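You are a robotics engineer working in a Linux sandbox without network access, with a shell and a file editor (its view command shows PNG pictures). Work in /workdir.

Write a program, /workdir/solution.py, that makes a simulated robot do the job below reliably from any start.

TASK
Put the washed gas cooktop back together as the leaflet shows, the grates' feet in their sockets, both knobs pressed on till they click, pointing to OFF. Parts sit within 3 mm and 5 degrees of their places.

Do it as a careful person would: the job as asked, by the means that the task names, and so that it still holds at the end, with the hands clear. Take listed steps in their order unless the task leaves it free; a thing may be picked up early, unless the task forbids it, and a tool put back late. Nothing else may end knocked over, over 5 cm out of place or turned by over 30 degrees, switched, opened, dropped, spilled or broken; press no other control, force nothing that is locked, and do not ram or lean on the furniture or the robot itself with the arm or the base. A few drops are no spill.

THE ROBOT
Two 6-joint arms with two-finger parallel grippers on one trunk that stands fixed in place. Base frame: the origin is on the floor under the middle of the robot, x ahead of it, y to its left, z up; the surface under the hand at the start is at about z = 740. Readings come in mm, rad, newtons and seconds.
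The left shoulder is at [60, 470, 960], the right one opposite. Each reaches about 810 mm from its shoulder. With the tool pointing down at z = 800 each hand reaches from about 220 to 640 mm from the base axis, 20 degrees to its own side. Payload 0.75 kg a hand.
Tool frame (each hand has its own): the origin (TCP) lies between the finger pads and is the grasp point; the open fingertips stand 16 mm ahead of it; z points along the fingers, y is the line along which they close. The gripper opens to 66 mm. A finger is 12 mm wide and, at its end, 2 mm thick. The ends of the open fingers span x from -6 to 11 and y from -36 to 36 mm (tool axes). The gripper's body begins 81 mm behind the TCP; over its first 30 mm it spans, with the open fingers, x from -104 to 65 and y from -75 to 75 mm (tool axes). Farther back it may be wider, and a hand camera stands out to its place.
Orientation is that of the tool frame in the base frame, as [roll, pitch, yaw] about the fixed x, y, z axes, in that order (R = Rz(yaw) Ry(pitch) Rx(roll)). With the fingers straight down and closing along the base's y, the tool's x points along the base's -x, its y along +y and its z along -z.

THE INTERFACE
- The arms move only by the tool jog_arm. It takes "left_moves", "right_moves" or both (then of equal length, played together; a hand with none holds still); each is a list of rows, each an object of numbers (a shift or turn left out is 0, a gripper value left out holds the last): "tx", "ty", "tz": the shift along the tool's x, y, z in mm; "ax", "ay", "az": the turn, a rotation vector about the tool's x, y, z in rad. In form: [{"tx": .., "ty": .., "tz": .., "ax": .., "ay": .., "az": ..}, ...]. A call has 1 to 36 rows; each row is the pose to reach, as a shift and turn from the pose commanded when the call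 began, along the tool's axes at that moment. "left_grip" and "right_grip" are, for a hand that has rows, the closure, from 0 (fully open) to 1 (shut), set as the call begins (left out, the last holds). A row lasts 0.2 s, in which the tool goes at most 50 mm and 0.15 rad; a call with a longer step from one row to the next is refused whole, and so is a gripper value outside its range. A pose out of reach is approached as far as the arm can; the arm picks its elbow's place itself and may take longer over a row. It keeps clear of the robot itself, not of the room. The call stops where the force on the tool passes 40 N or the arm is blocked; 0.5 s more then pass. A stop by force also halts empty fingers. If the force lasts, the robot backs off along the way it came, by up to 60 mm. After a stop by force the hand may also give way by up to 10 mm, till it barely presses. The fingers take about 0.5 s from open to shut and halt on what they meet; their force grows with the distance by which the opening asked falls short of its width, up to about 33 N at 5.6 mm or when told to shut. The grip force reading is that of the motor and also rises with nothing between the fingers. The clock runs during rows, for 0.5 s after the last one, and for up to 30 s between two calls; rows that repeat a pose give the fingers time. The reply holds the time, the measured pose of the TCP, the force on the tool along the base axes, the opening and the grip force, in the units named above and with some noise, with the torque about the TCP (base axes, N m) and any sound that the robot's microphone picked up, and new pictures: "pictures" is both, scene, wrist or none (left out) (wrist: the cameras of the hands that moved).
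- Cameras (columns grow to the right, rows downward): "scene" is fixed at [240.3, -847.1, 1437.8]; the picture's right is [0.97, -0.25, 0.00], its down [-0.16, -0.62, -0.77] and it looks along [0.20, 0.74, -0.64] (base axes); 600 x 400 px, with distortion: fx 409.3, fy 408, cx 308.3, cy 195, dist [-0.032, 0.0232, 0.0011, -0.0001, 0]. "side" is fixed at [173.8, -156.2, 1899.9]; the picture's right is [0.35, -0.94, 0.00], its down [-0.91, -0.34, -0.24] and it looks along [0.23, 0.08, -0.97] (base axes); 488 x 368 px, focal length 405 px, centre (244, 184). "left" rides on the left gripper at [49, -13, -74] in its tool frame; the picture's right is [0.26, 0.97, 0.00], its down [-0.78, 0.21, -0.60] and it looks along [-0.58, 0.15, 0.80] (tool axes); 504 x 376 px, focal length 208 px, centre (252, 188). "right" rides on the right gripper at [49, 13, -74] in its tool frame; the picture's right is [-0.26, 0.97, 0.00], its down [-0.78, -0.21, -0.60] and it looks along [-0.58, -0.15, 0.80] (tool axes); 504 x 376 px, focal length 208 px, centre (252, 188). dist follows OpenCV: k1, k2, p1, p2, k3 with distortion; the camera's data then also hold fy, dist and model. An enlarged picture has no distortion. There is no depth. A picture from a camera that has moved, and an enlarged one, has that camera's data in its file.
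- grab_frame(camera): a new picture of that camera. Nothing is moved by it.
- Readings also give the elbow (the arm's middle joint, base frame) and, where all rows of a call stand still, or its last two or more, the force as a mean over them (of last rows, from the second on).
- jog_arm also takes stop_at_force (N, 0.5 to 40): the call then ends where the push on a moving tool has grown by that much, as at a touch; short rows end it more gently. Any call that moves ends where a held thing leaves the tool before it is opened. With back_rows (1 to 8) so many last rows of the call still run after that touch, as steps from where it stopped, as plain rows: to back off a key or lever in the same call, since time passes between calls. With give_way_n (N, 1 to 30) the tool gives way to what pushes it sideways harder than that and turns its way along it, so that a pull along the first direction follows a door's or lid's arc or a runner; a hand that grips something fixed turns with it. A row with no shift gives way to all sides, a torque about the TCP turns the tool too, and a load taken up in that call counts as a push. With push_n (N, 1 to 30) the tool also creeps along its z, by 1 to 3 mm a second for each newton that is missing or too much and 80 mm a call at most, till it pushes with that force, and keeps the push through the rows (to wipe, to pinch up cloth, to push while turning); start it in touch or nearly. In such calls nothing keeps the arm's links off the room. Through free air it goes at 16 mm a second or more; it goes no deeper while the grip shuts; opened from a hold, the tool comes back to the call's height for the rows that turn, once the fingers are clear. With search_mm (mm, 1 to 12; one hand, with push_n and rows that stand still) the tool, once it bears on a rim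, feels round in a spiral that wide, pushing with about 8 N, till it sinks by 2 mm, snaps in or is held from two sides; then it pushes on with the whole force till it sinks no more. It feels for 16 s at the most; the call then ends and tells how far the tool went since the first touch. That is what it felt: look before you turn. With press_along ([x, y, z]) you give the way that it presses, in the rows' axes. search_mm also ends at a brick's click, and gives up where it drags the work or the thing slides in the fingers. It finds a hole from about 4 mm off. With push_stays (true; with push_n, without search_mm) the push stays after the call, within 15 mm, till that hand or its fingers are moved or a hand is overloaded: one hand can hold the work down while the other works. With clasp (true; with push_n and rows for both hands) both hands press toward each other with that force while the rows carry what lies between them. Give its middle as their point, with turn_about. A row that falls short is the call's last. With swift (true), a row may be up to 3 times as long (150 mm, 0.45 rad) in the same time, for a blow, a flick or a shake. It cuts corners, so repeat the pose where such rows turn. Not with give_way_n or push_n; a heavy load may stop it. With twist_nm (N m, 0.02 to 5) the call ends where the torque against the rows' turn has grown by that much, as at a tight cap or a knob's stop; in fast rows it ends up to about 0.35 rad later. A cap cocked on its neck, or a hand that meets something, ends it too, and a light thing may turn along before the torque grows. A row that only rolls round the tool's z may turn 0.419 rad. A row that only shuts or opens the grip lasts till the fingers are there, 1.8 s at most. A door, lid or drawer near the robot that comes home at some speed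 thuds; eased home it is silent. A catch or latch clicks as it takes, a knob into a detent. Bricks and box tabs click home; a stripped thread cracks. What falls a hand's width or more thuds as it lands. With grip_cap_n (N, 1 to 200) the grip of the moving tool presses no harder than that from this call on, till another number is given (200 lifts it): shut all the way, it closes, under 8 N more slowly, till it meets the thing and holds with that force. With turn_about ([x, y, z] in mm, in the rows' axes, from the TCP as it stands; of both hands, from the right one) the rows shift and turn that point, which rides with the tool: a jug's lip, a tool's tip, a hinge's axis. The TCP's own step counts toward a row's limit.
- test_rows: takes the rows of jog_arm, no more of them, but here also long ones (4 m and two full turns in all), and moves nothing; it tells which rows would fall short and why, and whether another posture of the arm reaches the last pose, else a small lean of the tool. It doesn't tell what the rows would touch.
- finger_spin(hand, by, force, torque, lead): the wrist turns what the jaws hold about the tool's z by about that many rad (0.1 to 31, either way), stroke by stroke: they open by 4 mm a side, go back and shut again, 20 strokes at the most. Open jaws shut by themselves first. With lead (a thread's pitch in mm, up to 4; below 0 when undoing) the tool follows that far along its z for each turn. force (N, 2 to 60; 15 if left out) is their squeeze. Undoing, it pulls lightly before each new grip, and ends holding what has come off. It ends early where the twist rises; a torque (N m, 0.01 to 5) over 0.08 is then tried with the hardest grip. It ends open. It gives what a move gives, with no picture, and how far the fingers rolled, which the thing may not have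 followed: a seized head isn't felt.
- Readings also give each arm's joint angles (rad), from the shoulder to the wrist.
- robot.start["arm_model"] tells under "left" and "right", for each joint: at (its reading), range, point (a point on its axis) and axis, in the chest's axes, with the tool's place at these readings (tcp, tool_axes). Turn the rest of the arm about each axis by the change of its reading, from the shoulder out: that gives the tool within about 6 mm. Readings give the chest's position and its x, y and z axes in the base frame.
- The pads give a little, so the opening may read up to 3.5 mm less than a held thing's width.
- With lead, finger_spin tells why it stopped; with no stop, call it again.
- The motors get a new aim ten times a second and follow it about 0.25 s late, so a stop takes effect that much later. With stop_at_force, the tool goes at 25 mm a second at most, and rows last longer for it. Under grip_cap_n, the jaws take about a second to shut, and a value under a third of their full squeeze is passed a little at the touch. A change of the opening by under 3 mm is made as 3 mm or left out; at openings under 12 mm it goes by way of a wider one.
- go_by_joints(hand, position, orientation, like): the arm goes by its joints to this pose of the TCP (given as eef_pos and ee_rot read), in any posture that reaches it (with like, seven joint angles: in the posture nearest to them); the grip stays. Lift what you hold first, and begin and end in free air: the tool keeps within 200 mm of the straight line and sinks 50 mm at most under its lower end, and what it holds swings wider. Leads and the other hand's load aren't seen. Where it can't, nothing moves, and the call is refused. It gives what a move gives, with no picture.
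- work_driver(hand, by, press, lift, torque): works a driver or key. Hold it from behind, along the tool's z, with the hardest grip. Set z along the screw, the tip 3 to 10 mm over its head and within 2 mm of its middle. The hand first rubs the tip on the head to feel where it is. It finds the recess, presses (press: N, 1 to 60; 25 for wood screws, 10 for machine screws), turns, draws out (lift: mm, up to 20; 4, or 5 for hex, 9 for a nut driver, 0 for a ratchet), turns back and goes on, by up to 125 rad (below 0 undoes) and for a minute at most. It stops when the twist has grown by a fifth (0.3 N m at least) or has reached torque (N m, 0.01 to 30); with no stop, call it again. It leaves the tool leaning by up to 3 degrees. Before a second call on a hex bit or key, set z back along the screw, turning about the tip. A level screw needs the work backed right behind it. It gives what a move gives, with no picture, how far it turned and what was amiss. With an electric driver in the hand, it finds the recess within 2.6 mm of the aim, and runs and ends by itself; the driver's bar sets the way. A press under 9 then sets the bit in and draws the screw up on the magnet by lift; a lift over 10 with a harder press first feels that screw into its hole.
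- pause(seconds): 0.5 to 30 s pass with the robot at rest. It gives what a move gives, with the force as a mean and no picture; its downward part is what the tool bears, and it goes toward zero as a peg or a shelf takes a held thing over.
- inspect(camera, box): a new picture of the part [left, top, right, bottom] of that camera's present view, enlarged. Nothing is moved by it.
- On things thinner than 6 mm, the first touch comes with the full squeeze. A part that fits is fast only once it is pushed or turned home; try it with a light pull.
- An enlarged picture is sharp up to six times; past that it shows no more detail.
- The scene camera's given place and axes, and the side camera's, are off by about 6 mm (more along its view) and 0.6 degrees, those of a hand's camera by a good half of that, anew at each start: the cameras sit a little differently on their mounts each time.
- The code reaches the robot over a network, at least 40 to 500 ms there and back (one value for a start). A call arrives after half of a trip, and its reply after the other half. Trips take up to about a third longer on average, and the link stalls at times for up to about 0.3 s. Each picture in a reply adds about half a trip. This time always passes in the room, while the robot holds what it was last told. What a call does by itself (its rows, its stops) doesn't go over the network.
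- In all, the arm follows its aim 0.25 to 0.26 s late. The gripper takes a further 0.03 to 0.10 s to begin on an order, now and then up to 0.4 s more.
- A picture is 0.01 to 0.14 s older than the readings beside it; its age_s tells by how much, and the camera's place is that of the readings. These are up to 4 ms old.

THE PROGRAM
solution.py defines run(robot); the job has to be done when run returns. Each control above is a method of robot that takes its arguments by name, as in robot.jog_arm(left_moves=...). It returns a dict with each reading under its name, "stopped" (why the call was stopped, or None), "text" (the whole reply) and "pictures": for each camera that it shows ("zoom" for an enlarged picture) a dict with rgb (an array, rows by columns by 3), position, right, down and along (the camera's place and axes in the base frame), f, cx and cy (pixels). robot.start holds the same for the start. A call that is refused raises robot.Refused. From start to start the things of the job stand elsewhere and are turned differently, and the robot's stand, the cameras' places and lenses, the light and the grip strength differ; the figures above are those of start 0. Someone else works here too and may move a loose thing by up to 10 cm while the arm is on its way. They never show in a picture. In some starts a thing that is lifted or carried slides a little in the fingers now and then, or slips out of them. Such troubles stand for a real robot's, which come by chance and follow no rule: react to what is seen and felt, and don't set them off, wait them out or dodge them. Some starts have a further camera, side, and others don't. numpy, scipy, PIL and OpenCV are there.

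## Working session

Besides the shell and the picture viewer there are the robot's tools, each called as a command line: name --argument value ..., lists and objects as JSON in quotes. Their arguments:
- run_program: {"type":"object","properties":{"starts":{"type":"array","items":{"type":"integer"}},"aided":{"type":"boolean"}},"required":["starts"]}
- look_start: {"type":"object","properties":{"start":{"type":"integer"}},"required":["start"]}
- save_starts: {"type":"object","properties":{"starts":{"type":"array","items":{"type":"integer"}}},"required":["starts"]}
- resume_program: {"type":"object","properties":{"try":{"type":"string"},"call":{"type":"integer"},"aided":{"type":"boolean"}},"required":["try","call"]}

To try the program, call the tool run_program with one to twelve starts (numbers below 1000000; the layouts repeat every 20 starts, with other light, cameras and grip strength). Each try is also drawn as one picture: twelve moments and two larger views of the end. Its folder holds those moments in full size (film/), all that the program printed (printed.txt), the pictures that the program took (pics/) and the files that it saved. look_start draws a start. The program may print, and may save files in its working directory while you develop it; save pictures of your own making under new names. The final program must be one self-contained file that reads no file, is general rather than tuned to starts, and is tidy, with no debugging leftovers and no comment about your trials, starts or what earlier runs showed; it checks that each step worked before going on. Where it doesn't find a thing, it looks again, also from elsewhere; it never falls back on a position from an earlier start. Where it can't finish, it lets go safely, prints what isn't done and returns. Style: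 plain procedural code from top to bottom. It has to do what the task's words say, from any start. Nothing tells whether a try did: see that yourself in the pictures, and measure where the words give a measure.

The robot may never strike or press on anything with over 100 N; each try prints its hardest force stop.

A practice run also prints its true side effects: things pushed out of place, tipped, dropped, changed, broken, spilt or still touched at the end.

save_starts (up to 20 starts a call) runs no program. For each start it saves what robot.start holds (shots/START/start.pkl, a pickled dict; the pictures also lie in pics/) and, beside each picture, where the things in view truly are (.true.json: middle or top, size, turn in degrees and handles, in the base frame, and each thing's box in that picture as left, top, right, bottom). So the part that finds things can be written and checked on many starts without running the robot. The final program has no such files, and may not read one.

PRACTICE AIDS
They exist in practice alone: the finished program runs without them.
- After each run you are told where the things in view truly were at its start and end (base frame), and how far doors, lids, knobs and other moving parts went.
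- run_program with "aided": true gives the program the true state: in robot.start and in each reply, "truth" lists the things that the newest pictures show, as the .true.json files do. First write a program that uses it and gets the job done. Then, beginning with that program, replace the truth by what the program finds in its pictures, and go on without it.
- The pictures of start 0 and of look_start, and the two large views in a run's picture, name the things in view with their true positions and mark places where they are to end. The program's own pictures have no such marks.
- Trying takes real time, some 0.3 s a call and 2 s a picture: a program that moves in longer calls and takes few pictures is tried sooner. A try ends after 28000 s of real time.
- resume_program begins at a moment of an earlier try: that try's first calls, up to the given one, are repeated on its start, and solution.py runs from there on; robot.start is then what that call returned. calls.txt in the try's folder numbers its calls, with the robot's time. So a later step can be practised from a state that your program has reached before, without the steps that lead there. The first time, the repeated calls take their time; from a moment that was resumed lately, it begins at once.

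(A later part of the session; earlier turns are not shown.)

```bash
cd /workdir && cat dev/c4.py
```

```text
# ---------------------------------------------------------------- parts
# A part's frame has its origin under its middle; a knob's arrow points along x.
# A grip is the place along y, the tool's heading and the width between the pads.
# Heights: level, of the outline seen from above; tip, of the fingertips; touch, of
# the pads' middle; seat, of the origin over the deck; entry, of the way into the seat.


def grate_shape():
    shape = []
    for quarter in range(4):
        around = turn(z=quarter * np.pi / 2)
        shape += [piece(moved(around, points), "black") for points in (
            block((-FOOT, FOOT - 3.8, 27), (FOOT, FOOT + 3.8, 35.8), 0.8), block((-3.2, 24.3, 46.7), (3.2, 80.6, 56), 0.8),
            block((-3, 71.4, 34), (3, 80.8, 48)), lathe([(2.4, 0), (3.9, 2), (3.9, 36)], (FOOT, FOOT), 16))]
    return shape


def bowl_shape():
    return [piece(lathe([(63, 20)], count=120), "steel", False), piece(lathe([(60.5, 20)], count=120), "steel", False),
            piece(lathe([(20, 2.5)]), "hole", False, spacing=2), piece(lathe([(46, 0), (63, 10), (63, 20)]), None, False)]


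def knob_shape():
    return [piece(lathe([(18, 0), (18, 6), (16, 8)]), "red", spacing=3),
            piece(block((-17, -7.1, 12), (17, 7.1, 25.2), 1.5), "red", spacing=3),
            piece([(2.1, 4.4, 25.2), (2.1, -4.4, 25.2), (16.8, 0, 25.2)], "white", False, spacing=3)]


def head_kind(radius, stem):
    return dict(shape=[piece(lathe([(radius, 12), (radius, 26)]), "brass"), piece(lathe([(stem, 0), (stem, 12)]), "brass")],
                colours=["brass"], patch=(radius - 4, 26), level=20, radius=radius, height=26, period=0,
                grips=[(0, 0, 2 * radius)], tip=9, touch=19, seat=10, entry=12)


def cap_kind(radius):
    return dict(shape=[piece(lathe([(radius, 6), (radius, 11), (radius / 2, 13.2)]), "black"),
                       piece(lathe([(radius - 9, 0), (radius - 7.5, 1.5), (radius - 7.5, 6)]), "black")],
                colours=["black"], patch=(radius - 8, 12), level=9, radius=radius, height=14, period=0,
                grips=[(0, 0, 2 * radius)], tip=4.5, touch=8.5, seat=30, entry=6)


KINDS = {
    "drip bowl": dict(shape=bowl_shape(), colours=["steel", "black"], patch=(40, 1), level=18, radius=63, height=20, period=0,
                      grips=[(61.7, 0, 2.5), (-61.7, 0, 2.5)], tip=12, touch=16, seat=0, entry=22),
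    "large burner head": head_kind(29, 13), "small burner head": head_kind(22, 9),
    "large burner cap": cap_kind(29), "small burner cap": cap_kind(22),
    "pan grate": dict(shape=grate_shape(), colours=["black"], patch=(52, 56), level=30, radius=82, height=56,
                      period=np.pi / 2, grips=[(52.5, 0, 57), (-52.5, 0, 57)], tip=48.5, touch=52, seat=0, entry=7),
    "burner knob": dict(shape=knob_shape(), colours=["red"], patch=(11, 16), level=14, radius=18, height=25,
                        period=2 * np.pi, grips=[(0, 0, 14), (0, np.pi, 14), (0, np.pi / 2, 34), (0, -np.pi / 2, 34)],
                        tip=12.5, touch=20, seat=2.5, entry=20),
}


# ---------------------------------------------------------------- planning

RELAY_COST = 8


def grip_pose(kind, grip, lean):
    """The tool's pose in the part's frame: its lowest corner at the kind's tip height, its pads centred."""
    side, heading, _ = grip
    tool = tool_at((0, 0, 0), 0, lean)
    near, far, near_root, far_root = moved(tool, [(8.9, 0, 14.9), (-0.9, 0, 14.7), (20.8, 0, -45), (-26.1, 0, -55)])
    level = near[2] + kind["touch"] - kind["tip"]
    edges = np.array([near, near_root]), np.array([near, far, far_root])
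    middle = np.mean([np.interp(level, edge[:, 2], edge[:, 0]) for edge in edges])
    return shift(y=side) @ turn(z=heading) @ shift(-middle, 0, kind["tip"] - near[2]) @ tool


def wide_enough(grip):
    return min(OPEN, grip[2] + 17)


def hand_points(opening):
    points = [(x, y, -81) for x in np.linspace(-104, 65, 10) for y in np.linspace(-75, 75, 9)]
    for z in np.linspace(15, -60, 7):
        back = (15 - z) / 60
        for x in (9 + 12 * back, -1 - 22 * back):
            points += [(x, side * (opening / 2 + y), z) for side in (-1, 1) for y in (0, 2 + 26 * back)]
    return np.array(points)


def obstacles(world, part, pose):
    """The pose, half sides or radius, and height of all that stands round a part at this pose."""
    things = [(world["cooktop"], (200, 125), 0)]
    for other in world["parts"]:
        kind = KINDS[other["name"]]
        if other is not part and other["pose"] is not None:
            things.append((other["pose"], (81, 81) if other["name"] == "pan grate" else kind["radius"], kind["height"]))
        if other["name"] == "burner knob":
            things.append((world["cooktop"] @ other["place"], 9, 21))
    return things[:1] + [thing for thing in things[1:] if norm(thing[0][:2, 3] - pose[:2, 3]) > 15]


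def clearance(things, points):
    """How near the points come to these things, from above or from the side."""
    least = np.inf
    for pose, size, height in things:
        local = moved(inv(pose), points)
        aside = (abs(local[:, :2]) - size).max(1) if np.ndim(size) else norm(local[:, :2], axis=1) - size
        least = min(least, np.maximum(aside, local[:, 2] - height).min())
    return least


def strain(arm, pose):
    """How awkward a pose is for the arm; infinite where it cannot work there."""
    q = joints_for(arm, pose)
    if (q < arm["lowest"]).any() or (q > arm["highest"] - 0.1).any() or q[ELBOW] < 0.3 or q[WRIST] < 0.25 or abs(q[TWIST]) > 1.7:
        return np.inf
    return ((max(0, 0.9 - q[ELBOW]) / 0.3) ** 2 + (max(0, 0.7 - q[WRIST]) / 0.3) ** 2 + (q[ROLL] / 1.6) ** 4
            + (max(0, abs(q[TWIST]) - 0.5) / 0.7) ** 2)


def best_turn(world, arm, part, pose, grip, lean, rise):
    """Of the poses that the part's symmetry makes equal to this one, the easiest to work at."""
    kind = KINDS[part["name"]]
    tool, points, things = grip_pose(kind, grip, lean), hand_points(wide_enough(grip)), obstacles(world, part, pose)
    best = (np.inf, None)
    for angle in np.arange(0, 2 * np.pi - 0.01, kind["period"] or np.pi / 12):
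        turned = pose @ turn(z=angle)
        cost = max(strain(arm, turned @ tool), strain(arm, shift(z=rise) @ turned @ tool))
        if cost < best[0]:
            cost += (max(0, 12 - clearance(things, moved(turned @ tool, points))) / 3.5) ** 3
            best = min(best, (cost, turned), key=lambda option: option[0])
    return best


def plan_move(world, part, source, target, arms, limit=150):
    """The easiest way to take a part from source to target in one grip; it has no arm if there is none."""
    kind, best = KINDS[part["name"]], dict(cost=limit, arm=None)
    for lean in np.radians(np.arange(2, 56, 4)):
        for arm in arms:
            for grip in kind["grips"]:
                cost = ((lean - 0.15) / 0.3) ** 2 + 4 * abs(np.sin(grip[1]))
                if cost < best["cost"]:
                    taking, start = best_turn(world, arm, part, source, grip, lean, 25)
                    cost += taking
                if cost < best["cost"]:
                    putting, end = best_turn(world, arm, part, target, grip, lean, kind["entry"] + 15)
                    if cost + putting < best["cost"]:
                        best = dict(cost=cost + putting, arm=arm, grip=grip, lean=lean, start=start, end=end)
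    return best


def free_spots(world, part, arms, count):
    """Poses, handy for these arms, in which the part can stand: on the deck's front strip or on the table."""
    kind, cooktop, found = KINDS[part["name"]], world["cooktop"], []
    spots = [cooktop @ shift(u, -95) for u in (-160, -35, 0, 35, 160) if kind["radius"] < 30]
    spots += [cooktop @ shift(u, v, TABLE - DECK) for u in range(-700, 701, 20) for v in range(-300, 121, 20)]
    spots.sort(key=lambda spot: max(max(450, norm(arm["shoulder"] - spot[:3, 3])) for arm in arms)
               + 0.2 * norm(spot[:3, 3] - part["pose"][:3, 3]))
    footprint = lathe([(kind["radius"], 16)], count=32)
    if part["name"] == "pan grate":
        footprint[:, :2] *= kind["radius"] / abs(footprint[:, :2]).max(1, keepdims=True)
    things = obstacles(world, part, shift())
    for spot in spots:
        for angle in np.arange(6) * kind["period"] / 6 if kind["period"] else [0]:
            points = moved(spot @ turn(z=angle), footprint)
            if clearance(things, points) < 15 or any(0 < norm(pose[:2, 3] - spot[:2, 3]) < 30 for pose in found):
                continue
            if all(cv2.pointPolygonTest(world["table"], tuple(point[:2]), False) > 0 for point in points):
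                found.append(spot @ turn(z=angle))
        if len(found) >= count:
            break
    return found


def plan_route(world, part):
    """The next move of a part: to its place, or to a spot where it gets another grip or the other hand."""
    arms, source, target = world["arms"], part["pose"], world["cooktop"] @ part["place"]
    best = dict(plan_move(world, part, source, target, arms), final=True)
    if best["cost"] > RELAY_COST:
        nearest = [min(arms, key=lambda arm: norm(arm["shoulder"] - pose[:3, 3])) for pose in (source, target)]
        for spot in free_spots(world, part, arms if nearest[0] is not nearest[1] or best["arm"] is None else nearest, 14):
            second = plan_move(world, part, spot, target, arms, best["cost"] - RELAY_COST)
            first = plan_move(world, part, source, spot, arms, best["cost"] - RELAY_COST - second["cost"])
            if first["arm"] and second["arm"]:
                best = dict(first, cost=first["cost"] + second["cost"] + RELAY_COST, final=False)
    if not best["arm"]:
        raise Trouble("no hand can take the %s to its place" % part["name"])
    return best
```

```bash
cd /workdir && cat dev/c5.py dev/dbg.py
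```

```text
# ---------------------------------------------------------------- finding

FIXED = (0.001,) * 6
STANDING = (25, 25, 4, 0.01, 0.01, 0.3)
SURVEY_VIEWS = ((240, 110, 1060, 0, 5), (260, 430, 1060, 0, 5), (500, 330, 1060, 0, 10), (430, 560, 1060, 10, 10))
OTHER_VIEWS = ((260, 640, 1040, 15, 5), (330, 250, 980, -60, 5), (200, 250, 1000, -45, 0), (540, 480, 1000, 0, 20),
               (420, 80, 1020, -40, 15))


def on_deck(world, pose):
    local = moved(inv(world["cooktop"]), pose[:3, 3])
    return local[2] > -25


def shape_at(world, part, pose):
    kind = KINDS[part["name"]]
    return kind.get("deck_shape", kind["shape"]) if on_deck(world, pose) else kind["shape"]


def colour_of(picture, kind, pose):
    radius, height = kind["patch"]
    spots = pixels(picture, moved(inv(picture["pose"]) @ pose, lathe([(radius, height)], count=4)))
    spots = spots[(spots > 0).all(1) & (spots < picture["hidden"].shape[::-1]).all(1)]
    spots = spots[picture["hidden"][spots[:, 1].astype(int), spots[:, 0].astype(int)] == 0]
    if not len(spots):
        return None
    red, green, blue = np.median(colours_at(picture, spots), axis=0)
    trace("      rgb", red, green, blue)
    if red > 1.9 * blue + 12:
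        return "red" if green < 0.5 * red else "brass"
    return "wood" if red > 1.2 * blue + 8 else "black" if red < 80 else "steel"


def sightings(world, picture, part):
    """The poses in which the picture shows parts of this kind, standing on the table or on the deck."""
    kind, found = KINDS[part["name"]], []
    grate, knob = part["name"] == "pan grate", part["name"] == "burner knob"
    for base in (TABLE, DECK):
        shape = shape_at(world, part, shift(z=base))
        for rough in candidates(picture, shape[:1] if knob else shape, base, kind["level"],
                                np.radians(np.arange(0, 90, 4)) if grate else [0], 3):
            if (abs(moved(inv(world["cooktop"]), rough[:3, 3])[:2]) < (200, 125)).all() != (base == DECK):
                continue
            starts = [rough @ turn(z=angle) for angle in np.radians(np.arange(0, 360, 20))] if knob else [rough]
            starts = sorted((slid(picture, shape, start, 6) for start in starts),
                            key=lambda start: -fit([picture], shape, start, STANDING, (4,))[1])
            pose, score = max((fit([picture], shape, start, STANDING) for start in starts[:4]), key=lambda f: f[1])
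            whole = dict(picture, hidden=np.zeros((2000, 2000), np.uint8), centre=np.array([1000, 1000]))
            shown = len(outline(picture, shape, pose)[0]) / max(1, len(outline(whole, shape, pose)[0]))
            if score > 0.6:
                trace("    seen", part["name"], base, score, shown, pose[:3, 3], np.degrees(heading_of(pose)))
            if (score > 0.8 and shown > (0.4 if kind["radius"] > 50 else 0.7) and abs(pose[2, 3] - base) < 10
                    and colour_of(picture, kind, pose) in kind["colours"]):
                found.append(nudged(pose, np.zeros(6)))
    return found


def notice(world, picture):
    """Notes where the picture shows any of the parts that are missing."""
    picture = hiding(picture, [(KINDS[p["name"]]["shape"], p["pose"]) for p in world["parts"] if p["done"]], 2)
    for name in KINDS:
        twins = [part for part in world["parts"] if part["name"] == name]
        if any(part["pose"] is None for part in twins):
            for pose in sightings(world, picture, twins[0]):
                side = "left" if moved(inv(world["cooktop"]), pose[:3, 3])[0] < 0 else "right"
                missing = [part for part in twins if part["pose"] is None]
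                if missing and all(norm(p["pose"][:2, 3] - pose[:2, 3]) > 35 for p in twins if p["pose"] is not None):
                    min(missing, key=lambda part: part["side"] != side)["pose"] = pose


def view_of(arm, point, swing):
    """A pose from which the camera sees the surroundings of a point well."""
    way = point[:2] - arm["shoulder"][:2]
    heading, lean = np.arctan2(way[1], way[0]) + swing, np.clip((norm(way) - 560) / 500, 0.05, 0.4)
    at = point[:2] - (60 + 250 * lean) * np.array([np.cos(heading), np.sin(heading)])
    return raised(arm, tool_at((*at, TABLE), heading, lean), 230, 520)


def search(world, parts):
    """Looks about until these parts are found, first where they last were."""
    tours = []
    for point in (part["last"] for part in parts if "last" in part):
        arm = min(world["arms"], key=lambda arm: norm(arm["shoulder"] - point))
        tours.append((arm, [view_of(arm, point, swing) for swing in (0, 0.9, -0.9)]))
    tours += [(arm, [view_pose(arm, view) for view in views])
              for views in (SURVEY_VIEWS, OTHER_VIEWS) for arm in world["arms"]]
    for arm, poses in tours:
        for pose in poses:
            if all(part["pose"] is not None for part in parts):
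                return
            work_with(world, arm)
            travel(arm, pose)
            picture = photo(arm)
            keep("survey", picture, hand=arm["name"])
            notice(world, picture)


def work_with(world, arm):
    """Gets the other arm out of the way."""
    if world["busy"] is not arm and world["busy"]:
        park(world["busy"])
    world["busy"] = arm


def survey(world):
    """Finds the parts, and the stretch of the table that they stand on."""
    search(world, world["parts"])
    corners = [moved(world["cooktop"], block((-200, -125, 0), (200, 125, 0)))]
    corners += [moved(part["pose"], lathe([(KINDS[part["name"]]["radius"], 0)]))
                for part in world["parts"] if part["pose"] is not None]
    world["table"] = cv2.convexHull(np.float32(np.vstack(corners)[:, :2]))


# ---------------------------------------------------------------- handling


def same_turn(kind, pose, like):
    """The pose turned, within the part's symmetry, to be as like the other as it can."""
    off = heading_of(inv(pose) @ like)
    return pose @ turn(z=off - wrap(off, kind["period"]) if kind["period"] else off)


def measure_held(arm, picture, fresh=False):
    """Finds how the part lies between the fingers, where it may have slid."""
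    kind, old = KINDS[arm["held"]["name"]], arm["in_hand"]
    shape, picture = kind.get("deck_shape", kind["shape"]), dict(picture, pose=arm["mount"])
    slack = (3, 3, 3, 0.05, 0.08, 0.05) if fresh else (3, 1, 3, 0.03, 0.15, 0.03)
    before = fit([picture], shape, old, FIXED, (3,))[1]
    pose, score = fit([picture], shape, old, slack, (8, 5, 3, 3))
    if score < 0.65:
        starts = [slid(picture, shape, shift(4, 0, 8) @ turn(y=angle) @ shift(-4, 0, -8) @ old)
                  for angle in (0, -0.2, 0.2, -0.45, 0.45)]
        other, better = max((fit([picture], shape, start, slack) for start in starts), key=lambda f: f[1])
        if better > score + 0.15:
            pose, score = other, better
    if score > max(0.5, 0 if fresh else before + 0.12):
        arm["in_hand"] = same_turn(kind, pose, old)
    g = gap(arm["in_hand"], old)
    trace("    held", before, score, *((g[:3], np.degrees(g[3:])) if abs(g).max() > 1e-6 else ()), arm["opening"])
    keep("held", dict(picture, pose=tool_pose(arm) @ arm["mount"]), name=arm["held"]["name"], found=tool_pose(arm) @ arm["in_hand"], tool=tool_pose(arm))
    return max(before, score)


def take(world, part, plan):
    """Grips the part and lifts it, looking at it again and again on the way down."""
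    arm, kind, pose = plan["arm"], KINDS[part["name"]], plan["start"]
    tool, shape = grip_pose(kind, plan["grip"], plan["lean"]), shape_at(world, part, pose)
    work_with(world, arm)
    set_grip(arm, wide_enough(plan["grip"]))
    travel(arm, raised(arm, pose @ tool, 80))
    for stage in ("far", "near", "level"):
        picture = photo(arm)
        seen, score = max((fit([picture], shape, start, STANDING) for start in (pose, slid(picture, shape, pose))),
                          key=lambda f: f[1])
        seen = same_turn(kind, seen, pose)
        keep("look", picture, name=part["name"], found=seen)
        trace("    look", score, gap(seen, pose)[:3], np.degrees(gap(seen, pose)[3:]))
        if score < (0.4 if stage == "level" else 0.6) or norm(gap(seen, pose)[:2]) > (20 if stage == "far" else 7):
            part["last"], part["pose"] = pose[:3, 3], None
            raise Trouble("the %s is not where it was" % part["name"])
        pose = part["pose"] = seen if score > 0.6 else pose
        if stage == "far":
            glide(arm, shift(z=kind["height"] - kind["tip"] + 14) @ pose @ tool)
            continue
        if stage == "near":
            settle(arm, shift(z=kind["height"] - kind["tip"] + 6) @ pose @ tool, within=1.5, height=5)
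            descend(arm, shift(z=2) @ pose @ tool)
        else:
            settle(arm, pose @ tool, within=1, height=1.2, tries=5)
    error = miss(arm, pose @ tool, (0, 0, 0))
    if norm(error[:3]) > 5:
        raise Trouble("the fingers do not get round the %s" % part["name"])
    set_grip(arm, 0, 6)
    trace("  grip", error[:3], arm["opening"])
    width = plan["grip"][2]
    if not max(0.8, width - 4) < arm["opening"] < width + 4:
        raise Trouble("the fingers have not got the %s properly" % part["name"])
    arm.update(held=part, in_hand=inv(tool_pose(arm)) @ pose, empty=max(0.6, 0.6 * width - 1))
    measure_held(arm, photo(arm), True)
    glide(arm, shift(z=25) @ tool_pose(arm), raised(arm, tool_pose(arm), 60), pace=10)
    measure_held(arm, photo(arm), True)


def measure_cooktop(world, arm, picture):
    """Refines where the cooktop is for this arm, from its pictures since it came here and most from the last."""
    things = [(KINDS[part["name"]]["shape"], arm["cooktop"] @ inv(world["cooktop"]) @ part["pose"])
              for part in world["parts"] if part["pose"] is not None and part is not arm["held"]]
    if arm["held"]:
        things.append((KINDS[arm["held"]["name"]]["shape"], tool_pose(arm) @ arm["in_hand"]))
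    picture = hiding(picture, things, 5)
    arm["views"] = arm["views"][-3:] + [picture]
    pose, score = fit(arm["views"], COOKTOP, world["cooktop"], (2.5, 2.5, 2.5, 0.008, 0.008, 0.008), (12, 8, 5, 3, 3))
    near, close_score = fit([picture], COOKTOP, pose, (0.6, 0.6, 0.6, 0.002, 0.002, 0.002), (4, 3))
    at = inv(pose) @ tool_pose(arm)
    trace("    top", score, close_score, len(outline(picture, COOKTOP, pose)[0]), gap(near @ at, arm["cooktop"] @ at)[:3], gap(near @ at, pose @ at)[:3])
    keep("top", picture, found=near)
    if score > 0.45:
        arm["cooktop"] = near if close_score > 0.5 else pose
    return score


def goal_for(arm, place, height):
    """The tool's pose that holds the part this high over a place in the cooktop's frame."""
    return shift(z=height) @ arm["cooktop"] @ place @ inv(arm["in_hand"])


def look_at_work(world, arm, place):
    """Measures the held part and the cooktop. Returns how the part stands to its place."""
    picture = photo(arm)
    measure_held(arm, picture)
    measure_cooktop(world, arm, picture)
    off = to_step(inv(arm["cooktop"] @ place) @ tool_pose(arm) @ arm["in_hand"])
    trace("  at", off[:3], np.degrees(off[3:]), arm["force"])
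    return off


def lower(world, arm, place, entry):
    """Lowers the held part onto a place; the last entry mm of the way go into a seat. Tells if it got there."""
    glide(arm, goal_for(arm, place, entry + 22))
    look_at_work(world, arm, place)
    descend(arm, goal_for(arm, place, entry + 6), arm["in_hand"][:3, 3])
    look_at_work(world, arm, place)
    settle(arm, goal_for(arm, place, entry + 2.5), arm["in_hand"][:3, 3], height=2)
    if descend(arm, goal_for(arm, place, max(0, entry - 6)), arm["in_hand"][:3, 3], 4):
        descend(arm, goal_for(arm, place, -0.5), arm["in_hand"][:3, 3], 5)
    off = look_at_work(world, arm, place)
    return off[2] < max(4, entry / 3) and norm(off[:2]) < 4 and norm(off[3:5]) < 0.15


def press_on(world, arm, place):
    """Presses the held knob straight down, ever harder, until it clicks."""
    rest, (tool, jac) = arm["q"] - SAG, forward(arm, arm["q"] + arm["offset"])
    upward = jac[2] + np.cross(jac[3:].T, tool[:3, :3] @ arm["in_hand"][:3, 3])[:, 2]
    for force in range(10, 61, 5):
        aim = rest - force * upward / STIFFNESS
        reply = send(arm, steps_between(arm, arm["aim"], aim, 4) + [aim] * 3)
        trace("  press", force, arm["force"], miss(arm, goal_for(arm, place, 0), arm["in_hand"][:3, 3])[:3])
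        if "snap" in reply["text"] or "click" in reply["text"] or reply["stopped"]:
            break
    return "snap" in reply["text"] or "click" in reply["text"]


def let_go(arm):
    """Opens the fingers a little and lifts them clear."""
    arm["held"] = None
    relax(arm)
    set_grip(arm, min(OPEN, arm["opening"] + 17))
    glide(arm, shift(z=30) @ tool_pose(arm), raised(arm, tool_pose(arm), 75), pace=10)


def put(world, part, plan):
    """Carries the held part to the plan's end and sets it down there."""
    arm, kind = plan["arm"], KINDS[part["name"]]
    place, entry = inv(world["cooktop"]) @ plan["end"], kind["entry"] if plan["final"] else 0
    arm["cooktop"], arm["views"] = world["cooktop"], []
    travel(arm, raised(arm, goal_for(arm, place, 0), 90))
    look_at_work(world, arm, place)
    for _ in range(3):
        if lower(world, arm, place, entry) or not plan["final"]:
            break
        relax(arm)
        glide(arm, shift(z=entry + 35) @ tool_pose(arm), pace=10)
        look_at_work(world, arm, place)
    else:
        raise Trouble("the %s does not go into its seat" % part["name"])
    part["fast"] = plan["final"] and (part["name"] != "burner knob" or press_on(world, arm, place))
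    part["pose"] = plan["end"]
    let_go(arm)


def is_seated(world, arm, part):
    """Looks whether the part sits in its place, and notes where it is."""
    kind, picture = KINDS[part["name"]], photo(arm)
    shape = kind.get("deck_shape", kind["shape"])
    measure_cooktop(world, arm, picture)
    place = arm["cooktop"] @ inv(world["cooktop"]) @ part["pose"]
    if part["name"] == "drip bowl":
        picture = hiding(picture, [([piece(lathe([(21, 0), (21, 22)]))], place)])
    seen, score = fit([picture], shape, place, (3, 3, 2, 0.02, 0.02, 0.05), (6, 4, 3))
    off = to_step(inv(place) @ same_turn(kind, seen, place))
    keep("placed", picture, name=part["name"], found=seen)
    trace("  placed", score, off[:3], np.degrees(off[3:]))
    return score > 0.5 and norm(off[:3]) < 3 and norm(off[3:]) < 0.07


def recover(world):
    """After a mishap: sets down what is held, or notes that it is lost, and frees the hand."""
    arm = world["busy"]
    part = arm["held"]
    if part:
        part["last"], part["pose"] = (tool_pose(arm) @ arm["in_hand"])[:3, 3], None
    let_go(arm)


def install(world, part):
    """Gets one part into its place, beginning anew after each mishap."""
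    for _ in range(8):
        try:
            search(world, [part])
            if part["pose"] is None:
                print("The %s is not to be seen." % part["name"])
                return
            plan = plan_route(world, part)
            trace(part["name"], part["side"], plan["arm"]["name"], plan["cost"], np.degrees(plan["lean"]), plan["grip"], plan["final"], "t", LOG[-1]["t"])
            take(world, part, plan)
            put(world, part, plan)
            if plan["final"] and is_seated(world, plan["arm"], part) and part["fast"]:
                part["done"] = True
                return
        except Trouble as trouble:
            print("Trying again: %s." % trouble)
            trace("TROUBLE", trouble)
            recover(world)


def new_part(name, side):
    spots = VALVES if name == "burner knob" else BURNERS
    return dict(name=name, side=side, pose=None, done=False,
                place=shift(*spots[side], KINDS[name]["seat"]) @ turn(z=np.pi / 2))


def run(robot):
    world = dict(arms=[new_arm(robot, name) for name in ("left", "right")], busy=None)
    world["parts"] = [new_part(name % size if "%" in name else name, side)
                      for name in ("drip bowl", "%s burner head", "%s burner cap", "pan grate", "burner knob")
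                      for size, side in (("large", "left"), ("small", "right"))]
    try:
        for arm in world["arms"]:
            park(arm)
        calibrate(world)
        keep("truth", {}, truth=robot.start.get("truth"), cooktop=world["cooktop"])
        survey(world)
        for part in world["parts"]:
            install(world, part)
            if not part["done"]:
                break
        park(world["busy"])
    finally:
        dump()
    print("not done:", [(p["name"], p["side"]) for p in world["parts"] if not p["done"]])


import pickle
np.set_printoptions(precision=1,suppress=True,linewidth=200)
PICS=[]
def trace(*a):
    print(*[round(float(x),2) if isinstance(x,(float,np.floating)) else x for x in a],file=open('trace.txt','a'))
def truth(src,name):
    return sorted([t for t in src['truth'] if t['name']==name],key=lambda t:-t['centre'][1])
def keep(tag,p,**k):
    PICS.append(dict({x:p[x] for x in('rgb','f','centre','pose','hidden','q') if x in p},tag=tag,t=LOG[-1]['t'] if LOG else 0,**k))
LOG=[]
def logged(arm,aim,reply):
    h=[l for l in reply['text'].split('\n') if l.startswith('heard')]
    LOG.append(dict(hand=arm['name'],t=reply['time'],aim=aim,q=arm['q'],force=arm['force'],torque=reply[arm['name']+'_torque'],opening=arm['opening'],stopped=reply['stopped'],heard=h,held=arm['held'] and arm['held']['name']))
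    if h or reply['stopped']: trace('   !',round(reply['time']),h,reply['stopped'])
def dump():
    pickle.dump(LOG,open('log.pkl','wb'))
    pickle.dump(PICS,open('pics.pkl','wb'))
def zoom(arm,p,at,k):
    u,v=pixels(p,moved(inv(p['pose']),at));w,h=504/k,376/k
    u=np.clip(u-w/2,0,504-w);v=np.clip(v-h/2,0,376-h)
    z=arm['robot'].inspect(camera=arm['name'],box=[int(u),int(v),int(u+w),int(v+h)])['pictures']['zoom']
    return dict(rgb=z['rgb'],f=z['f'],centre=np.array([z['cx'],z['cy']]),pose=p['pose'],hidden=np.zeros(z['rgb'].shape[:2],np.uint8))
```

View /workdir/start0/pics/000_scene.png

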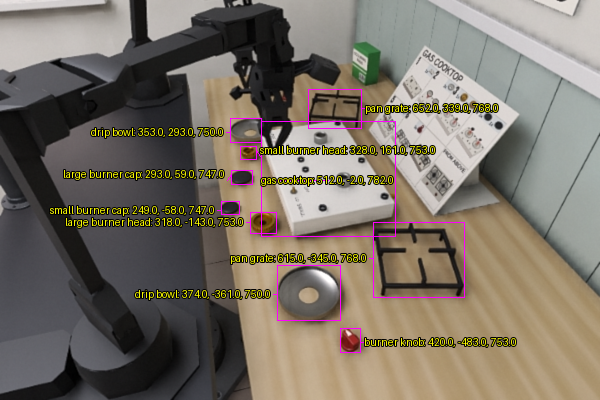

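```bash
cd /workdir && cat dev/vw.py dev/a7.py; ls runs | tail -5; ls runs/017_start1; cat runs/017_start1/trace.txt | head -230
```

```text
import sys;sys.path.insert(0,'/workdir')
import solution as S,pickle,numpy as np,cv2
from solution import *
def draw(p,things,k=1,text=None):
    im=p['rgb'].copy();im[p['hidden']>0]=im[p['hidden']>0]*[1,1,.6]+[0,0,70]
    im=cv2.resize(im,None,fx=k,fy=k,interpolation=cv2.INTER_CUBIC)
    for sh,T in things:
        for x in outline(p,sh,T)[2]: cv2.circle(im,(int((x[0]*k-.5)*16),int((x[1]*k-.5)*16)),12,(0,255,0),-1,cv2.LINE_AA,4)
    if text: cv2.putText(im,text,(4,16),0,.5,(255,0,255),1)
    return im
def tile(ims,n,name='view/a.png'):
    H=max(i.shape[0] for i in ims); W=max(i.shape[1] for i in ims)
    g=np.zeros(((len(ims)+n-1)//n*H,n*W,3),np.uint8)
    for k,i in enumerate(ims): g[k//n*H:k//n*H+i.shape[0],k%n*W:k%n*W+i.shape[1]]=i
    cv2.imwrite(name,g[:,:,::-1])
def load(run):
    P=pickle.load(open(f'/workdir/runs/{run}/pics.pkl','rb'))
    for p in P:
        if 'rgb' in p: p['smooth']=cv2.GaussianBlur(np.float32(p['rgb']),(0,0),.8)
    return P
def fake(s=0):
    class R: start=pickle.load(open(f'/workdir/shots/{s%20}/start.pkl','rb'))
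    return [new_arm(R,h) for h in('left','right')]
from vw import *
import json,glob,time
def mk(s):
    T={}
    for f in glob.glob(f'/workdir/shots/{s}/pics/*.true.json'):
        d=json.load(open(f));d=d if isinstance(d,list) else d.get('things',d)
        for t in d: T[(t['name'],tuple(t['centre']))]=t
    T=list(T.values());c=[t for t in T if t['name']=='gas cooktop'][0]
    w=dict(arms=fake(s),cooktop=shift(*c['centre'][:2],DECK)@turn(z=np.radians(c['yaw']))@shift(y=-12))
    w['parts']=[new_part(n%z if '%' in n else n,sd) for n in ("drip bowl","%s burner head","%s burner cap","pan grate","burner knob") for z,sd in(('large','left'),('small','right'))]
    for p in w['parts']:
        c=sorted([t for t in T if t['name']==p['name']],key=lambda t:-t['centre'][1])
        c=[t for t in c if 'burner h' in p['name'] or 'cap' in p['name'] or (t['centre'][1]>w['cooktop'][1,3])==(p['side']=='left')]
        if c: p['pose']=shift(*c[0]['centre'][:2],TABLE)@turn(z=np.radians(c[0]['yaw']+90))
    S.search=lambda *a:0;survey(w)
    return w
if __name__=='__main__':
  for s in range(20):
    w=mk(s);o=[];t=time.time()
    for p in w['parts']:
        if p['pose'] is None: o.append('    --   ');continue
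        q=plan_route(w,p)
        o.append('%s%5.0f/%2.0f'%(q['arm']['name'][0] if q['final'] else q['arm']['name'][0].upper(),q['cost'],np.degrees(q['lean'])) if 'arm' in q else '   inf   ')
        if not q['final']: o[-1]+=str(q['end'][:3,3].round().astype(int))
        p['pose']=w['cooktop']@p['place']
    print('%2d'%s,w['cooktop'][:2,3].round(),' '.join(o),round(time.time()-t))
015_start0
016_start0
017_start0
017_start1
017_start9
calls.txt
film
film.png
log.pkl
pics
pics.pkl
printed.txt
solution.py
trace.txt
calibrated 12 [-0.  -0.1 -0.1  1.2  0.5  2.9] [ 0.4 -0.1 -0.2  0.4 -0.9 -2.7] [542.1 152.1] -89.47 2.53
    seen drip bowl 740.0 0.75 1.0 [348.8 534.1 739.3] 1.02
    seen drip bowl 740.0 0.75 1.0 [344.2 521.6 749.5] -2.92
    seen drip bowl 740.0 0.65 0.7 [ 435.9 -176.3  741.1] 0.36
    seen large burner head 740.0 1.0 1.0 [356.5 -39.1 738.1] -0.62
      rgb 109.47 76.79 16.6
    seen small burner head 740.0 1.0 1.0 [380.6 399.9 737. ] 1.21
      rgb 103.15 71.96 20.87
    seen large burner cap 740.0 1.0 1.0 [348.6 195.2 739.9] -0.42
      rgb 33.54 32.04 32.58
    seen small burner cap 740.0 1.0 1.0 [339.2  97.7 739.9] -0.55
      rgb 33.43 32.07 32.86
    seen burner knob 802.0 0.65 1.0 [576.3 253.6 796.4] -56.07
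    seen burner knob 802.0 0.71 1.0 [577.6  51.5 796.5] -72.74
    seen drip bowl 740.0 1.0 1.0 [347.7 535.2 740.3] 20.7
      rgb 83.12 79.89 72.93
    seen pan grate 740.0 1.0 1.0 [616.5 479.  738.7] 9.39
      rgb 36.38 29.35 23.87
    seen pan grate 740.0 1.0 1.0 [617.1 479.1 737.5] 9.4
      rgb 36.45 28.41 23.49
    seen burner knob 740.0 0.7 1.0 [391.  397.  740.9] -109.47
    seen burner knob 740.0 1.0 0.67 [537.4 650.4 746.2] -112.25
    seen pan grate 740.0 1.0 0.94 [617.  479.8 739.2] 9.48
      rgb 29.88 24.7 21.32
    seen burner knob 740.0 0.95 1.0 [542.7 649.2 746. ] -107.68
      rgb 86.09 25.71 18.93
    seen burner knob 802.0 0.62 1.0 [569.3 253.5 800.9] -53.49
    seen pan grate 740.0 1.0 0.78 [615.8 479.7 738.8] 9.49
      rgb 31.5 26.12 23.01
    seen burner knob 740.0 1.0 1.0 [542.5 653.6 740.8] -107.76
      rgb 88.6 26.94 20.66
    seen drip bowl 740.0 0.86 1.0 [ 436.3 -179.1  741.3] 0.93
      rgb 84.71 87.34 83.96
    seen pan grate 740.0 1.0 1.0 [ 684.6 -175.9  739.2] 11.91
      rgb 44.67 40.64 33.43
    seen pan grate 740.0 1.0 1.0 [ 687.7 -176.8  736.5] 11.61
      rgb 42.99 38.33 31.79
    seen pan grate 740.0 0.99 1.0 [ 681.6 -175.2  742.1] 12.11
      rgb 48.63 45.1 37.35
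    seen burner knob 740.0 1.0 1.0 [ 326.7 -326.3  739.2] 44.98
      rgb 134.68 52.37 50.22
drip bowl left left 0.43 2.0 (-62, 0, 2) True t 110.0
    look 0.77 [ 0.1  0.4 -1.1] [-0.2  0.2 -0. ]
    look 0.72 [ 0.5 -0.  -0.3] [-0.   0.2 -0. ]
    look 0.52 [ 0.  -0.2  0.2] [-0.1 -0.2  0. ]
  grip [-0.4  0.9  0.2] 2.8
    held 0.12 0.7 [-1.1 -1.9 -1.2] [3.4 4.7 0. ] 2.8
    held 0.23 0.76 [-2.8 -1.2  2.5] [-2.7 -5.4  0.1] 2.5
    held 0.37 0.85 [-1.1 -0.1 -1.4] [-0.4 -1.7  0. ] 2.5
    top 1.0 1.0 66 [-0.5  0.4 -0.1] [-0.  0.  0.]
  at [-2.2  0.2 92.2] [ 0.2 -1.3  0.2] [-5.6  4.5 -0.7]
    held 0.8 0.86 2.5
    top 1.0 1.0 65 [ 0.2 -0.2 -0.2] [ 0.  -0.1  0. ]
  at [ 0.5  0.8 48. ] [ 0.  -0.5  0.2] [ 0.4 -0.4  1.5]
    held 0.69 0.71 2.5
    top 1.0 1.0 55 [-0.   0.2  0.3] [0.  0.1 0.2]
  at [-0.8 -0.3 26.9] [-0.2  0.3 -0.1] [0.8 0.7 1.8]
    held 0.13 0.69 [ 1.1  1.4 -2.6] [1.7 5.8 0.1] 2.5
    top 0.99 0.98 51 [ 0.1  0.  -0.1] [0.1 0.1 0.1]
  at [-0.3  1.3  2.9] [-2.   5.7 -0.1] [-0.2 -0.1  4.6]
    top 0.99 0.99 110 [-0.  -0.1  0.2] [ 0. -0.  0.]
  placed 0.7 [ 1.   1.7 -1.5] [-2.3  1.2 -0. ]
drip bowl right right 8.27 42.0 (-62, 0, 2) True t 197.3
    look 1.0 [-0.   2.1  0.1] [0.  0.1 0. ]
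    look 0.83 [-0.2  1.1 -0.2] [-0.4 -0.   0. ]
    look 0.53 [0.2 0.4 0.2] [-0.4  0.2 -0. ]
  grip [ 0.9  0.3 -0.2] 3.4
    held 0.18 0.67 [-3.4 -0.4  2.3] [-0.6  0.8  0.5] 3.4
    held 0.61 0.62 [-0.1  0.2  0.2] [ 0.3 -0.1 -0.2] 3.4
    held 0.52 0.59 3.4
    top 0.92 0.92 25 [-0.2  2.2  0.8] [-0.  0.  0.]
  at [-2.5 -4.4 85.3] [-0.2  0.5  0. ] [-6.9 -7.6 -0.4]
    held 0.47 0.68 [-0.  -0.1 -0.2] [-0.3 -0.3  0.3] 3.4
    top 0.94 0.91 23 [-0.1 -0.1  0.5] [ 0.1 -0.   0.1]
  at [ 0.2 -2.  44.8] [ 0.3  0.3 -0.1] [2.5 2.9 1.5]
    held 0.65 0.68 3.4
    top 0.95 1.0 18 [ 0.   0.1 -0.1] [ 0.1  0.  -0. ]
  at [-1.6 -0.2 27.9] [-0.1  0.1 -0.1] [-2.8 -1.7  1.7]
    held 0.19 0.46 3.4
    top 0.95 0.0 1 [-0. -0.  0.] [0. 0. 0.]
  at [ 0.5 -0.3  1.1] [ 0.1 -0.2 -0.2] [1.4 0.7 3.7]
    top 0.98 1.0 50 [ 0.3 -0.6 -0.2] [ 0.   0.1 -0. ]
  placed 0.76 [-2.2 -0.3  0.9] [ 0.1 -0.6 -0. ]
large burner head left left 0.1 14.0 (0, 0, 58) True t 288.6
    look 0.92 [0.2 0.2 1. ] [-0.1 -0.2 -0. ]
    look 0.95 [ 0.2 -0.3  0. ] [-0.1 -0.1 -0. ]
    look 0.97 [ 0.4 -0.3  0.1] [-0.1 -0.4 -0. ]
  grip [-0.3 -0.1 -0.6] 57.0
    held 0.17 0.96 [-0.7  0.2 -0.1] [-0.2 -0.2  0. ] 57.0
    held 0.99 0.99 [ 0.3  0.  -0.3] [ 0.2  0.3 -0. ] 57.0
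    held 0.91 0.95 57.0
    top 0.98 0.98 47 [-0.1  0.5 -0.2] [ 0.  0. -0.]
  at [-3.6 -1.8 87.6] [ 0.2  0.5 -0.2] [-8.9  4.1 -2.1]
    held 0.86 0.88 57.0
    top 0.99 1.0 35 [ 0.1 -0.2  0.2] [ 0.  -0.1  0. ]
  at [-1.4 -1.1 36.2] [ 0.3  0.  -0.2] [ 1.  -1.6  0.1]
    held 1.0 1.0 57.0
    top 1.0 1.0 36 [-0.1  0.3 -0.2] [-0.   0.1 -0.1]
  at [-0.5 -0.  16.9] [-0.4  0.3 -0. ] [-3.4  0.8 -0.9]
    held 0.51 0.93 [0.1 0.1 0.3] [ 0.4  1.2 -0.1] 57.0
    top 0.99 1.0 26 [ 0.2 -0.1 -0. ] [ 0.2 -0.1 -0.1]
  at [-0.5  0.1 -0.7] [-0.5  1.4  0.1] [-1.1 -0.4  3.3]
    top 0.97 0.96 86 [-0.1  0.2  0.2] [-0.1  0.1  0.1]
  placed 0.75 [ 0.2  0.6 -1.6] [-0.   0.4 -0. ]
small burner head right left 6.65 26.0 (0, 0, 44) True t 370.6
    look 0.95 [-1.4 -2.5  1.6] [ 0.1 -0.   0. ]
    look 1.0 [ 0.1 -0.   0.2] [ 0.1  0.  -0. ]
    look 0.97 [ 0.  -0.5 -0.2] [ 0.  -0.2  0. ]
  grip [-0.9  0.3 -0.8] 43.4
    held 0.46 1.0 [-0.2  1.3 -0.1] [-0.3  0.2  0.2] 43.4
    held 0.89 0.96 [-0.   0.4  0.3] [-0.5 -0.4  0.3] 43.4
    held 1.0 0.98 43.4
    top 1.0 1.0 44 [0.2 0.4 0.2] [-0.  0. -0.]
  at [ -1.   -0.  106.2] [ 0.  -1.  -0.1] [-10.6   7.6  -4. ]
    held 0.98 0.98 43.4
    top 1.0 1.0 53 [ 0.3 -0.3 -0. ] [-0.  -0.1 -0.1]
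  at [-1.8  0.  34.5] [-0.1  0.1  0.1] [ 0.4 -0.4  1.5]
    held 1.0 1.0 43.4
    top 1.0 1.0 67 [0.  0.3 0.2] [ 0.  -0.1  0.1]
  at [-1.1 -0.1 20.4] [ 0.2  0.3 -0.1] [-6.1  4.3 -0.9]
    held 0.75 0.86 43.4
    top 0.99 0.91 55 [-0.2 -0.1 -0.3] [-0.   0.  -0.1]
  at [ 0.1  0.4 -0.5] [-0.4 -0.3 -0.2] [ 5.5 -3.6  5.5]
    top 0.99 1.0 64 [-0.1 -0.1  0. ] [ 0.1 -0.  -0. ]
  placed 0.95 [-0.5  0.3 -1. ] [-0.   0.2 -0. ]
large burner cap left left 0.21 6.0 (0, 0, 58) True t 452.5
    look 0.97 [ 0.5 -0.1 -0.1] [-0.  -0.1 -0. ]
    look 0.05 [-17.1  17.4  -3.7] [5.6 5.1 0.2]
TROUBLE the large burner cap is not where it was
    seen large burner cap 740.0 1.0 1.0 [372.4 249.4 740.5] 0.55
      rgb 34.64 33.3 33.95
    seen large burner cap 802.0 0.62 1.0 [640.1 154.7 800.6] 0.04
large burner cap left left 0.31 6.0 (0, 0, 58) True t 467.7
    look 0.95 [ 0.3  0.5 -0.6] [-0. -0. -0.]
    look 0.97 [ 0.1 -0.3 -0.3] [-0.1 -0.1  0. ]
    look 0.96 [ 0.2 -0.2 -0.2] [-0.  -0.1  0. ]
  grip [ 0.7 -0.2  0.6] 57.0
    held 0.13 0.92 [-0.9  0.4 -0.4] [-0.2 -0.1  0. ] 57.0
    held 0.96 0.97 [-0.1  0.   0.2] [ 0.1 -0.3 -0. ] 57.0
    held 0.65 0.79 [-0.8  0.9 -0.5] [ 2.   4.2 -0.1] 57.0
    top 1.0 1.0 73 [-0.1  1.  -0.4] [ 0.  0. -0.]
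  at [-0.1 -1.5 88.7] [-1.7  4.2 -0.1] [-10.8   4.4  -3.4]
    held 0.61 0.64 57.0
    top 0.99 0.99 73 [ 0.1 -0.3  0.3] [ 0.  -0.1  0.1]
  at [-2.6  0.4 18. ] [-0.4  1.   0.2] [ 6.7 -2.4 -0.9]
    held 0.61 0.65 57.0
    top 0.99 0.97 70 [0.2 0.1 0.2] [ 0.1 -0.   0.1]
  at [-0.7  0.4 14.6] [ 0.1  0.3 -0.2] [ 2.9 -1.7  0.4]
    held 0.43 0.78 [ 0.8 -0.9  0.3] [-1.1 -4.2  0.1] 57.0
    top 0.95 1.0 43 [ 0.4  0.1 -0.5] [ 0.4  0.1 -0.4]
  at [-0.   0.2  3.4] [ 1.2 -4.7  0.1] [ 0.9  0.1 14.4]
    top 0.95 0.97 96 [-0.3 -0.2  0.5] [ 0.1 -0.   0.1]
  placed 0.91 [-0.3 -0.2  0.4] [ 0.3 -0.1 -0. ]
small burner cap right left 3.62 26.0 (0, 0, 44) True t 537.2
    look 0.97 [ 0.8 -0.3  0.5] [ 0.  -0.1 -0. ]
    look 0.98 [ 0.3  0.2 -0.2] [ 0.1 -0.3 -0. ]
    look 0.91 [-0.1 -0.2 -0.2] [ 0.  -0.2 -0. ]
  grip [-0.4 -0.1 -0.1] 42.8
    held 0.31 0.98 [-0.8 -1.1 -0.2] [-0.  -0.2  0. ] 42.8
    held 0.98 0.98 [-0.1 -0.   0.1] [ 0.2 -0.  -0.1] 42.8
    held 0.86 0.86 42.8
    top 1.0 1.0 57 [-0.2  0.4  0.7] [-0. -0.  0.]
  at [ -0.9  -1.3 106.6] [ 0.2 -1.3 -0.2] [-9.7  7.7 -3.4]
    held 0.71 0.72 42.8
    top 0.98 1.0 52 [ 0.3 -0.6 -0.3] [ 0.1 -0.2 -0.2]
  at [-1.  -1.4 31.8] [-0.  -0.2 -0.2] [ 1.4 -0.3  2.2]
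    held 0.47 0.53 42.8
    top 0.99 1.0 68 [0.  0.5 0.1] [ 0.  -0.1 -0. ]
  at [-1.2 -0.4  9.2] [ 0.   0.4 -0.1] [ 2.3 -1.6  1.1]
    held 0.37 0.88 [0.  0.  0.9] [-0.9 -2.4  0.5] 43.1
    top 0.98 1.0 67 [ 0.2 -0.1 -0.3] [ 0.1 -0.2 -0.2]
  at [0.8 0.3 1.5] [ 0.8 -2.8 -0. ] [ 7.  -6.  10.3]
    top 0.99 1.0 66 [0.1 0.1 0. ] [ 0.1 -0.  -0.1]
  placed 0.95 [0.2 0.2 0.3] [ 0.1 -0.3 -0. ]
pan grate left left 0.01 10.0 (52.5, 0, 57) True t 599.2
    look 1.0 [0.2 1.1 0.6] [0.1 0.1 0.1]
    look 1.0 [ 0.3 -0.  -0.4] [ 0.1 -0.1 -0. ]
    look 0.96 [-0.2  0.   0.3] [0.  0.1 0.1]
  grip [ 0.2 -0.1 -0.3] 56.7
    held 0.67 0.96 [-0.8  0.1  0.2] [-0.1 -0.  -0. ] 56.7
    held 0.49 0.97 [-1.6 -0.   0.2] [-0.  -1.7 -0.1] 56.7
    held 0.94 0.94 56.7
    top 1.0 1.0 46 [-0.7  0.8 -0.1] [-0.  0.  0.]
  at [-2.8  2.2 83.9] [0.3 0.7 0.1] [-9.3  4.5 -6.5]
    held 0.92 0.93 56.7
    top 1.0 1.0 14 [ 0.1 -0.1 -0.1] [ 0. -0. -0.]
  at [-2.8  1.4 27.4] [ 0.2  0.6 -0.4] [ 1.4 -0.8 -2.1]
    held 0.9 0.92 56.7
    top 1.0 0.0 10 [ 0.1 -0.  -0. ] [0. 0. 0.]
  at [-0.9  1.2 15.8] [ 0.3  0.3 -0. ] [ 2.1 -0.2 -1.6]
    held 0.85 0.85 56.7
    top 1.0 0.0 4 [ 0.1  0.  -0.1] [0. 0. 0.]
  at [-0.   0.9 -0.3] [-0.1 -0.1  0. ] [ 0.6 -0.4  1.3]
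    top 1.0 1.0 40 [-0.1 -0.   0.1] [-0.1  0.   0.1]
  placed 0.88 [-0.3  1.  -0.3] [-0.  0.  0.]
pan grate right right 10.2 50.0 (52.5, 0, 57) True t 669.9
    look 1.0 [0.6 6.  2.1] [0.2 0.1 0.3]
    look 0.99 [ 0.3 -0.3 -0.1] [-0.  -0.1  0.1]
    look 0.98 [-0.  0. -0.] [-0.  -0.  -0.1]
  grip [-0.1 -0.6  0.5] 56.7
    held 0.62 0.95 [-0.4  0.6  0.9] [-0.  -0.1  0.1] 56.7
    held 0.38 0.98 [-2.4  0.3  3.4] [-0.3 -4.5  0.1] 56.7
   ! 701 [] stopped in row 5 (right hand): the arm was blocked; the commanded pose is now the measured one
TROUBLE the right arm was stopped on its way: stopped in row 5 (right hand): the arm was blocked; the commanded pose is now the measured one
    seen pan grate 740.0 1.0 0.99 [ 659.4 -186.3  739.9] 9.7
      rgb 24.52 23.4 22.82
pan grate right right 10.76 50.0 (52.5, 0, 57) True t 710.3
    look 1.0 [-0.1  2.8  1.1] [0.4 0.1 0.3]
    look 1.0 [ 0.4 -0.2  0. ] [-0.  -0.   0.1]
    look 1.0 [ 0.  -0.1 -0. ] [ 0.1 -0.1 -0.1]
  grip [-0.8 -0.3  0.3] 56.7
    held 0.84 0.94 [-0.6  0.1  1.2] [ 0.1 -0.1  0.1] 56.7
   ! 749 [] stopped in row 8 (right hand): the arm was blocked; the commanded pose is now the measured one
    held 0.43 0.96 [-2.7  0.1  3.4] [-0.2 -4.6 -0.1] 56.7
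   ! 751 [] stopped in row 6 (right hand): the arm was blocked; the commanded pose is now the measured one
TROUBLE the right arm was stopped on its way: stopped in row 6 (right hand): the arm was blocked; the commanded pose is now the measured one
    seen pan grate 740.0 1.0 0.99 [ 637.1 -199.6  739.8] 7.22
      rgb 26.01 26.7 24.96
pan grate right right 11.15 50.0 (52.5, 0, 57) True t 760.3
    look 0.97 [-1.6  1.3  0.3] [-0.4  0.3  0.1]
    look 0.92 [0.6 0.7 0.1] [ 0.  -0.1  0.1]
    look 0.92 [0.  0.  0.2] [ 0.1  0.  -0.1]
  grip [-0.5 -0.6 -1.2] 56.7
    held 0.71 0.94 [-0.2 -0.6  0.8] [-0.  -0.  -0.1] 56.7
    held 0.8 0.96 [-0.5 -0.   0.5] [ 0.1 -0.7 -0. ] 56.7
    held 0.93 0.95 56.7
    top 1.0 1.0 34 [-2.1  2.   0.3] [-0.  0. -0.]
  at [-13.1   7.3  75.3] [ 1.1  1.3 -0.4] [-14.   -9.3  -5.8]
    held 0.88 0.9 56.7
    top 1.0 0.0 10 [ 0.3 -0.2  0.4] [0. 0. 0.]
```

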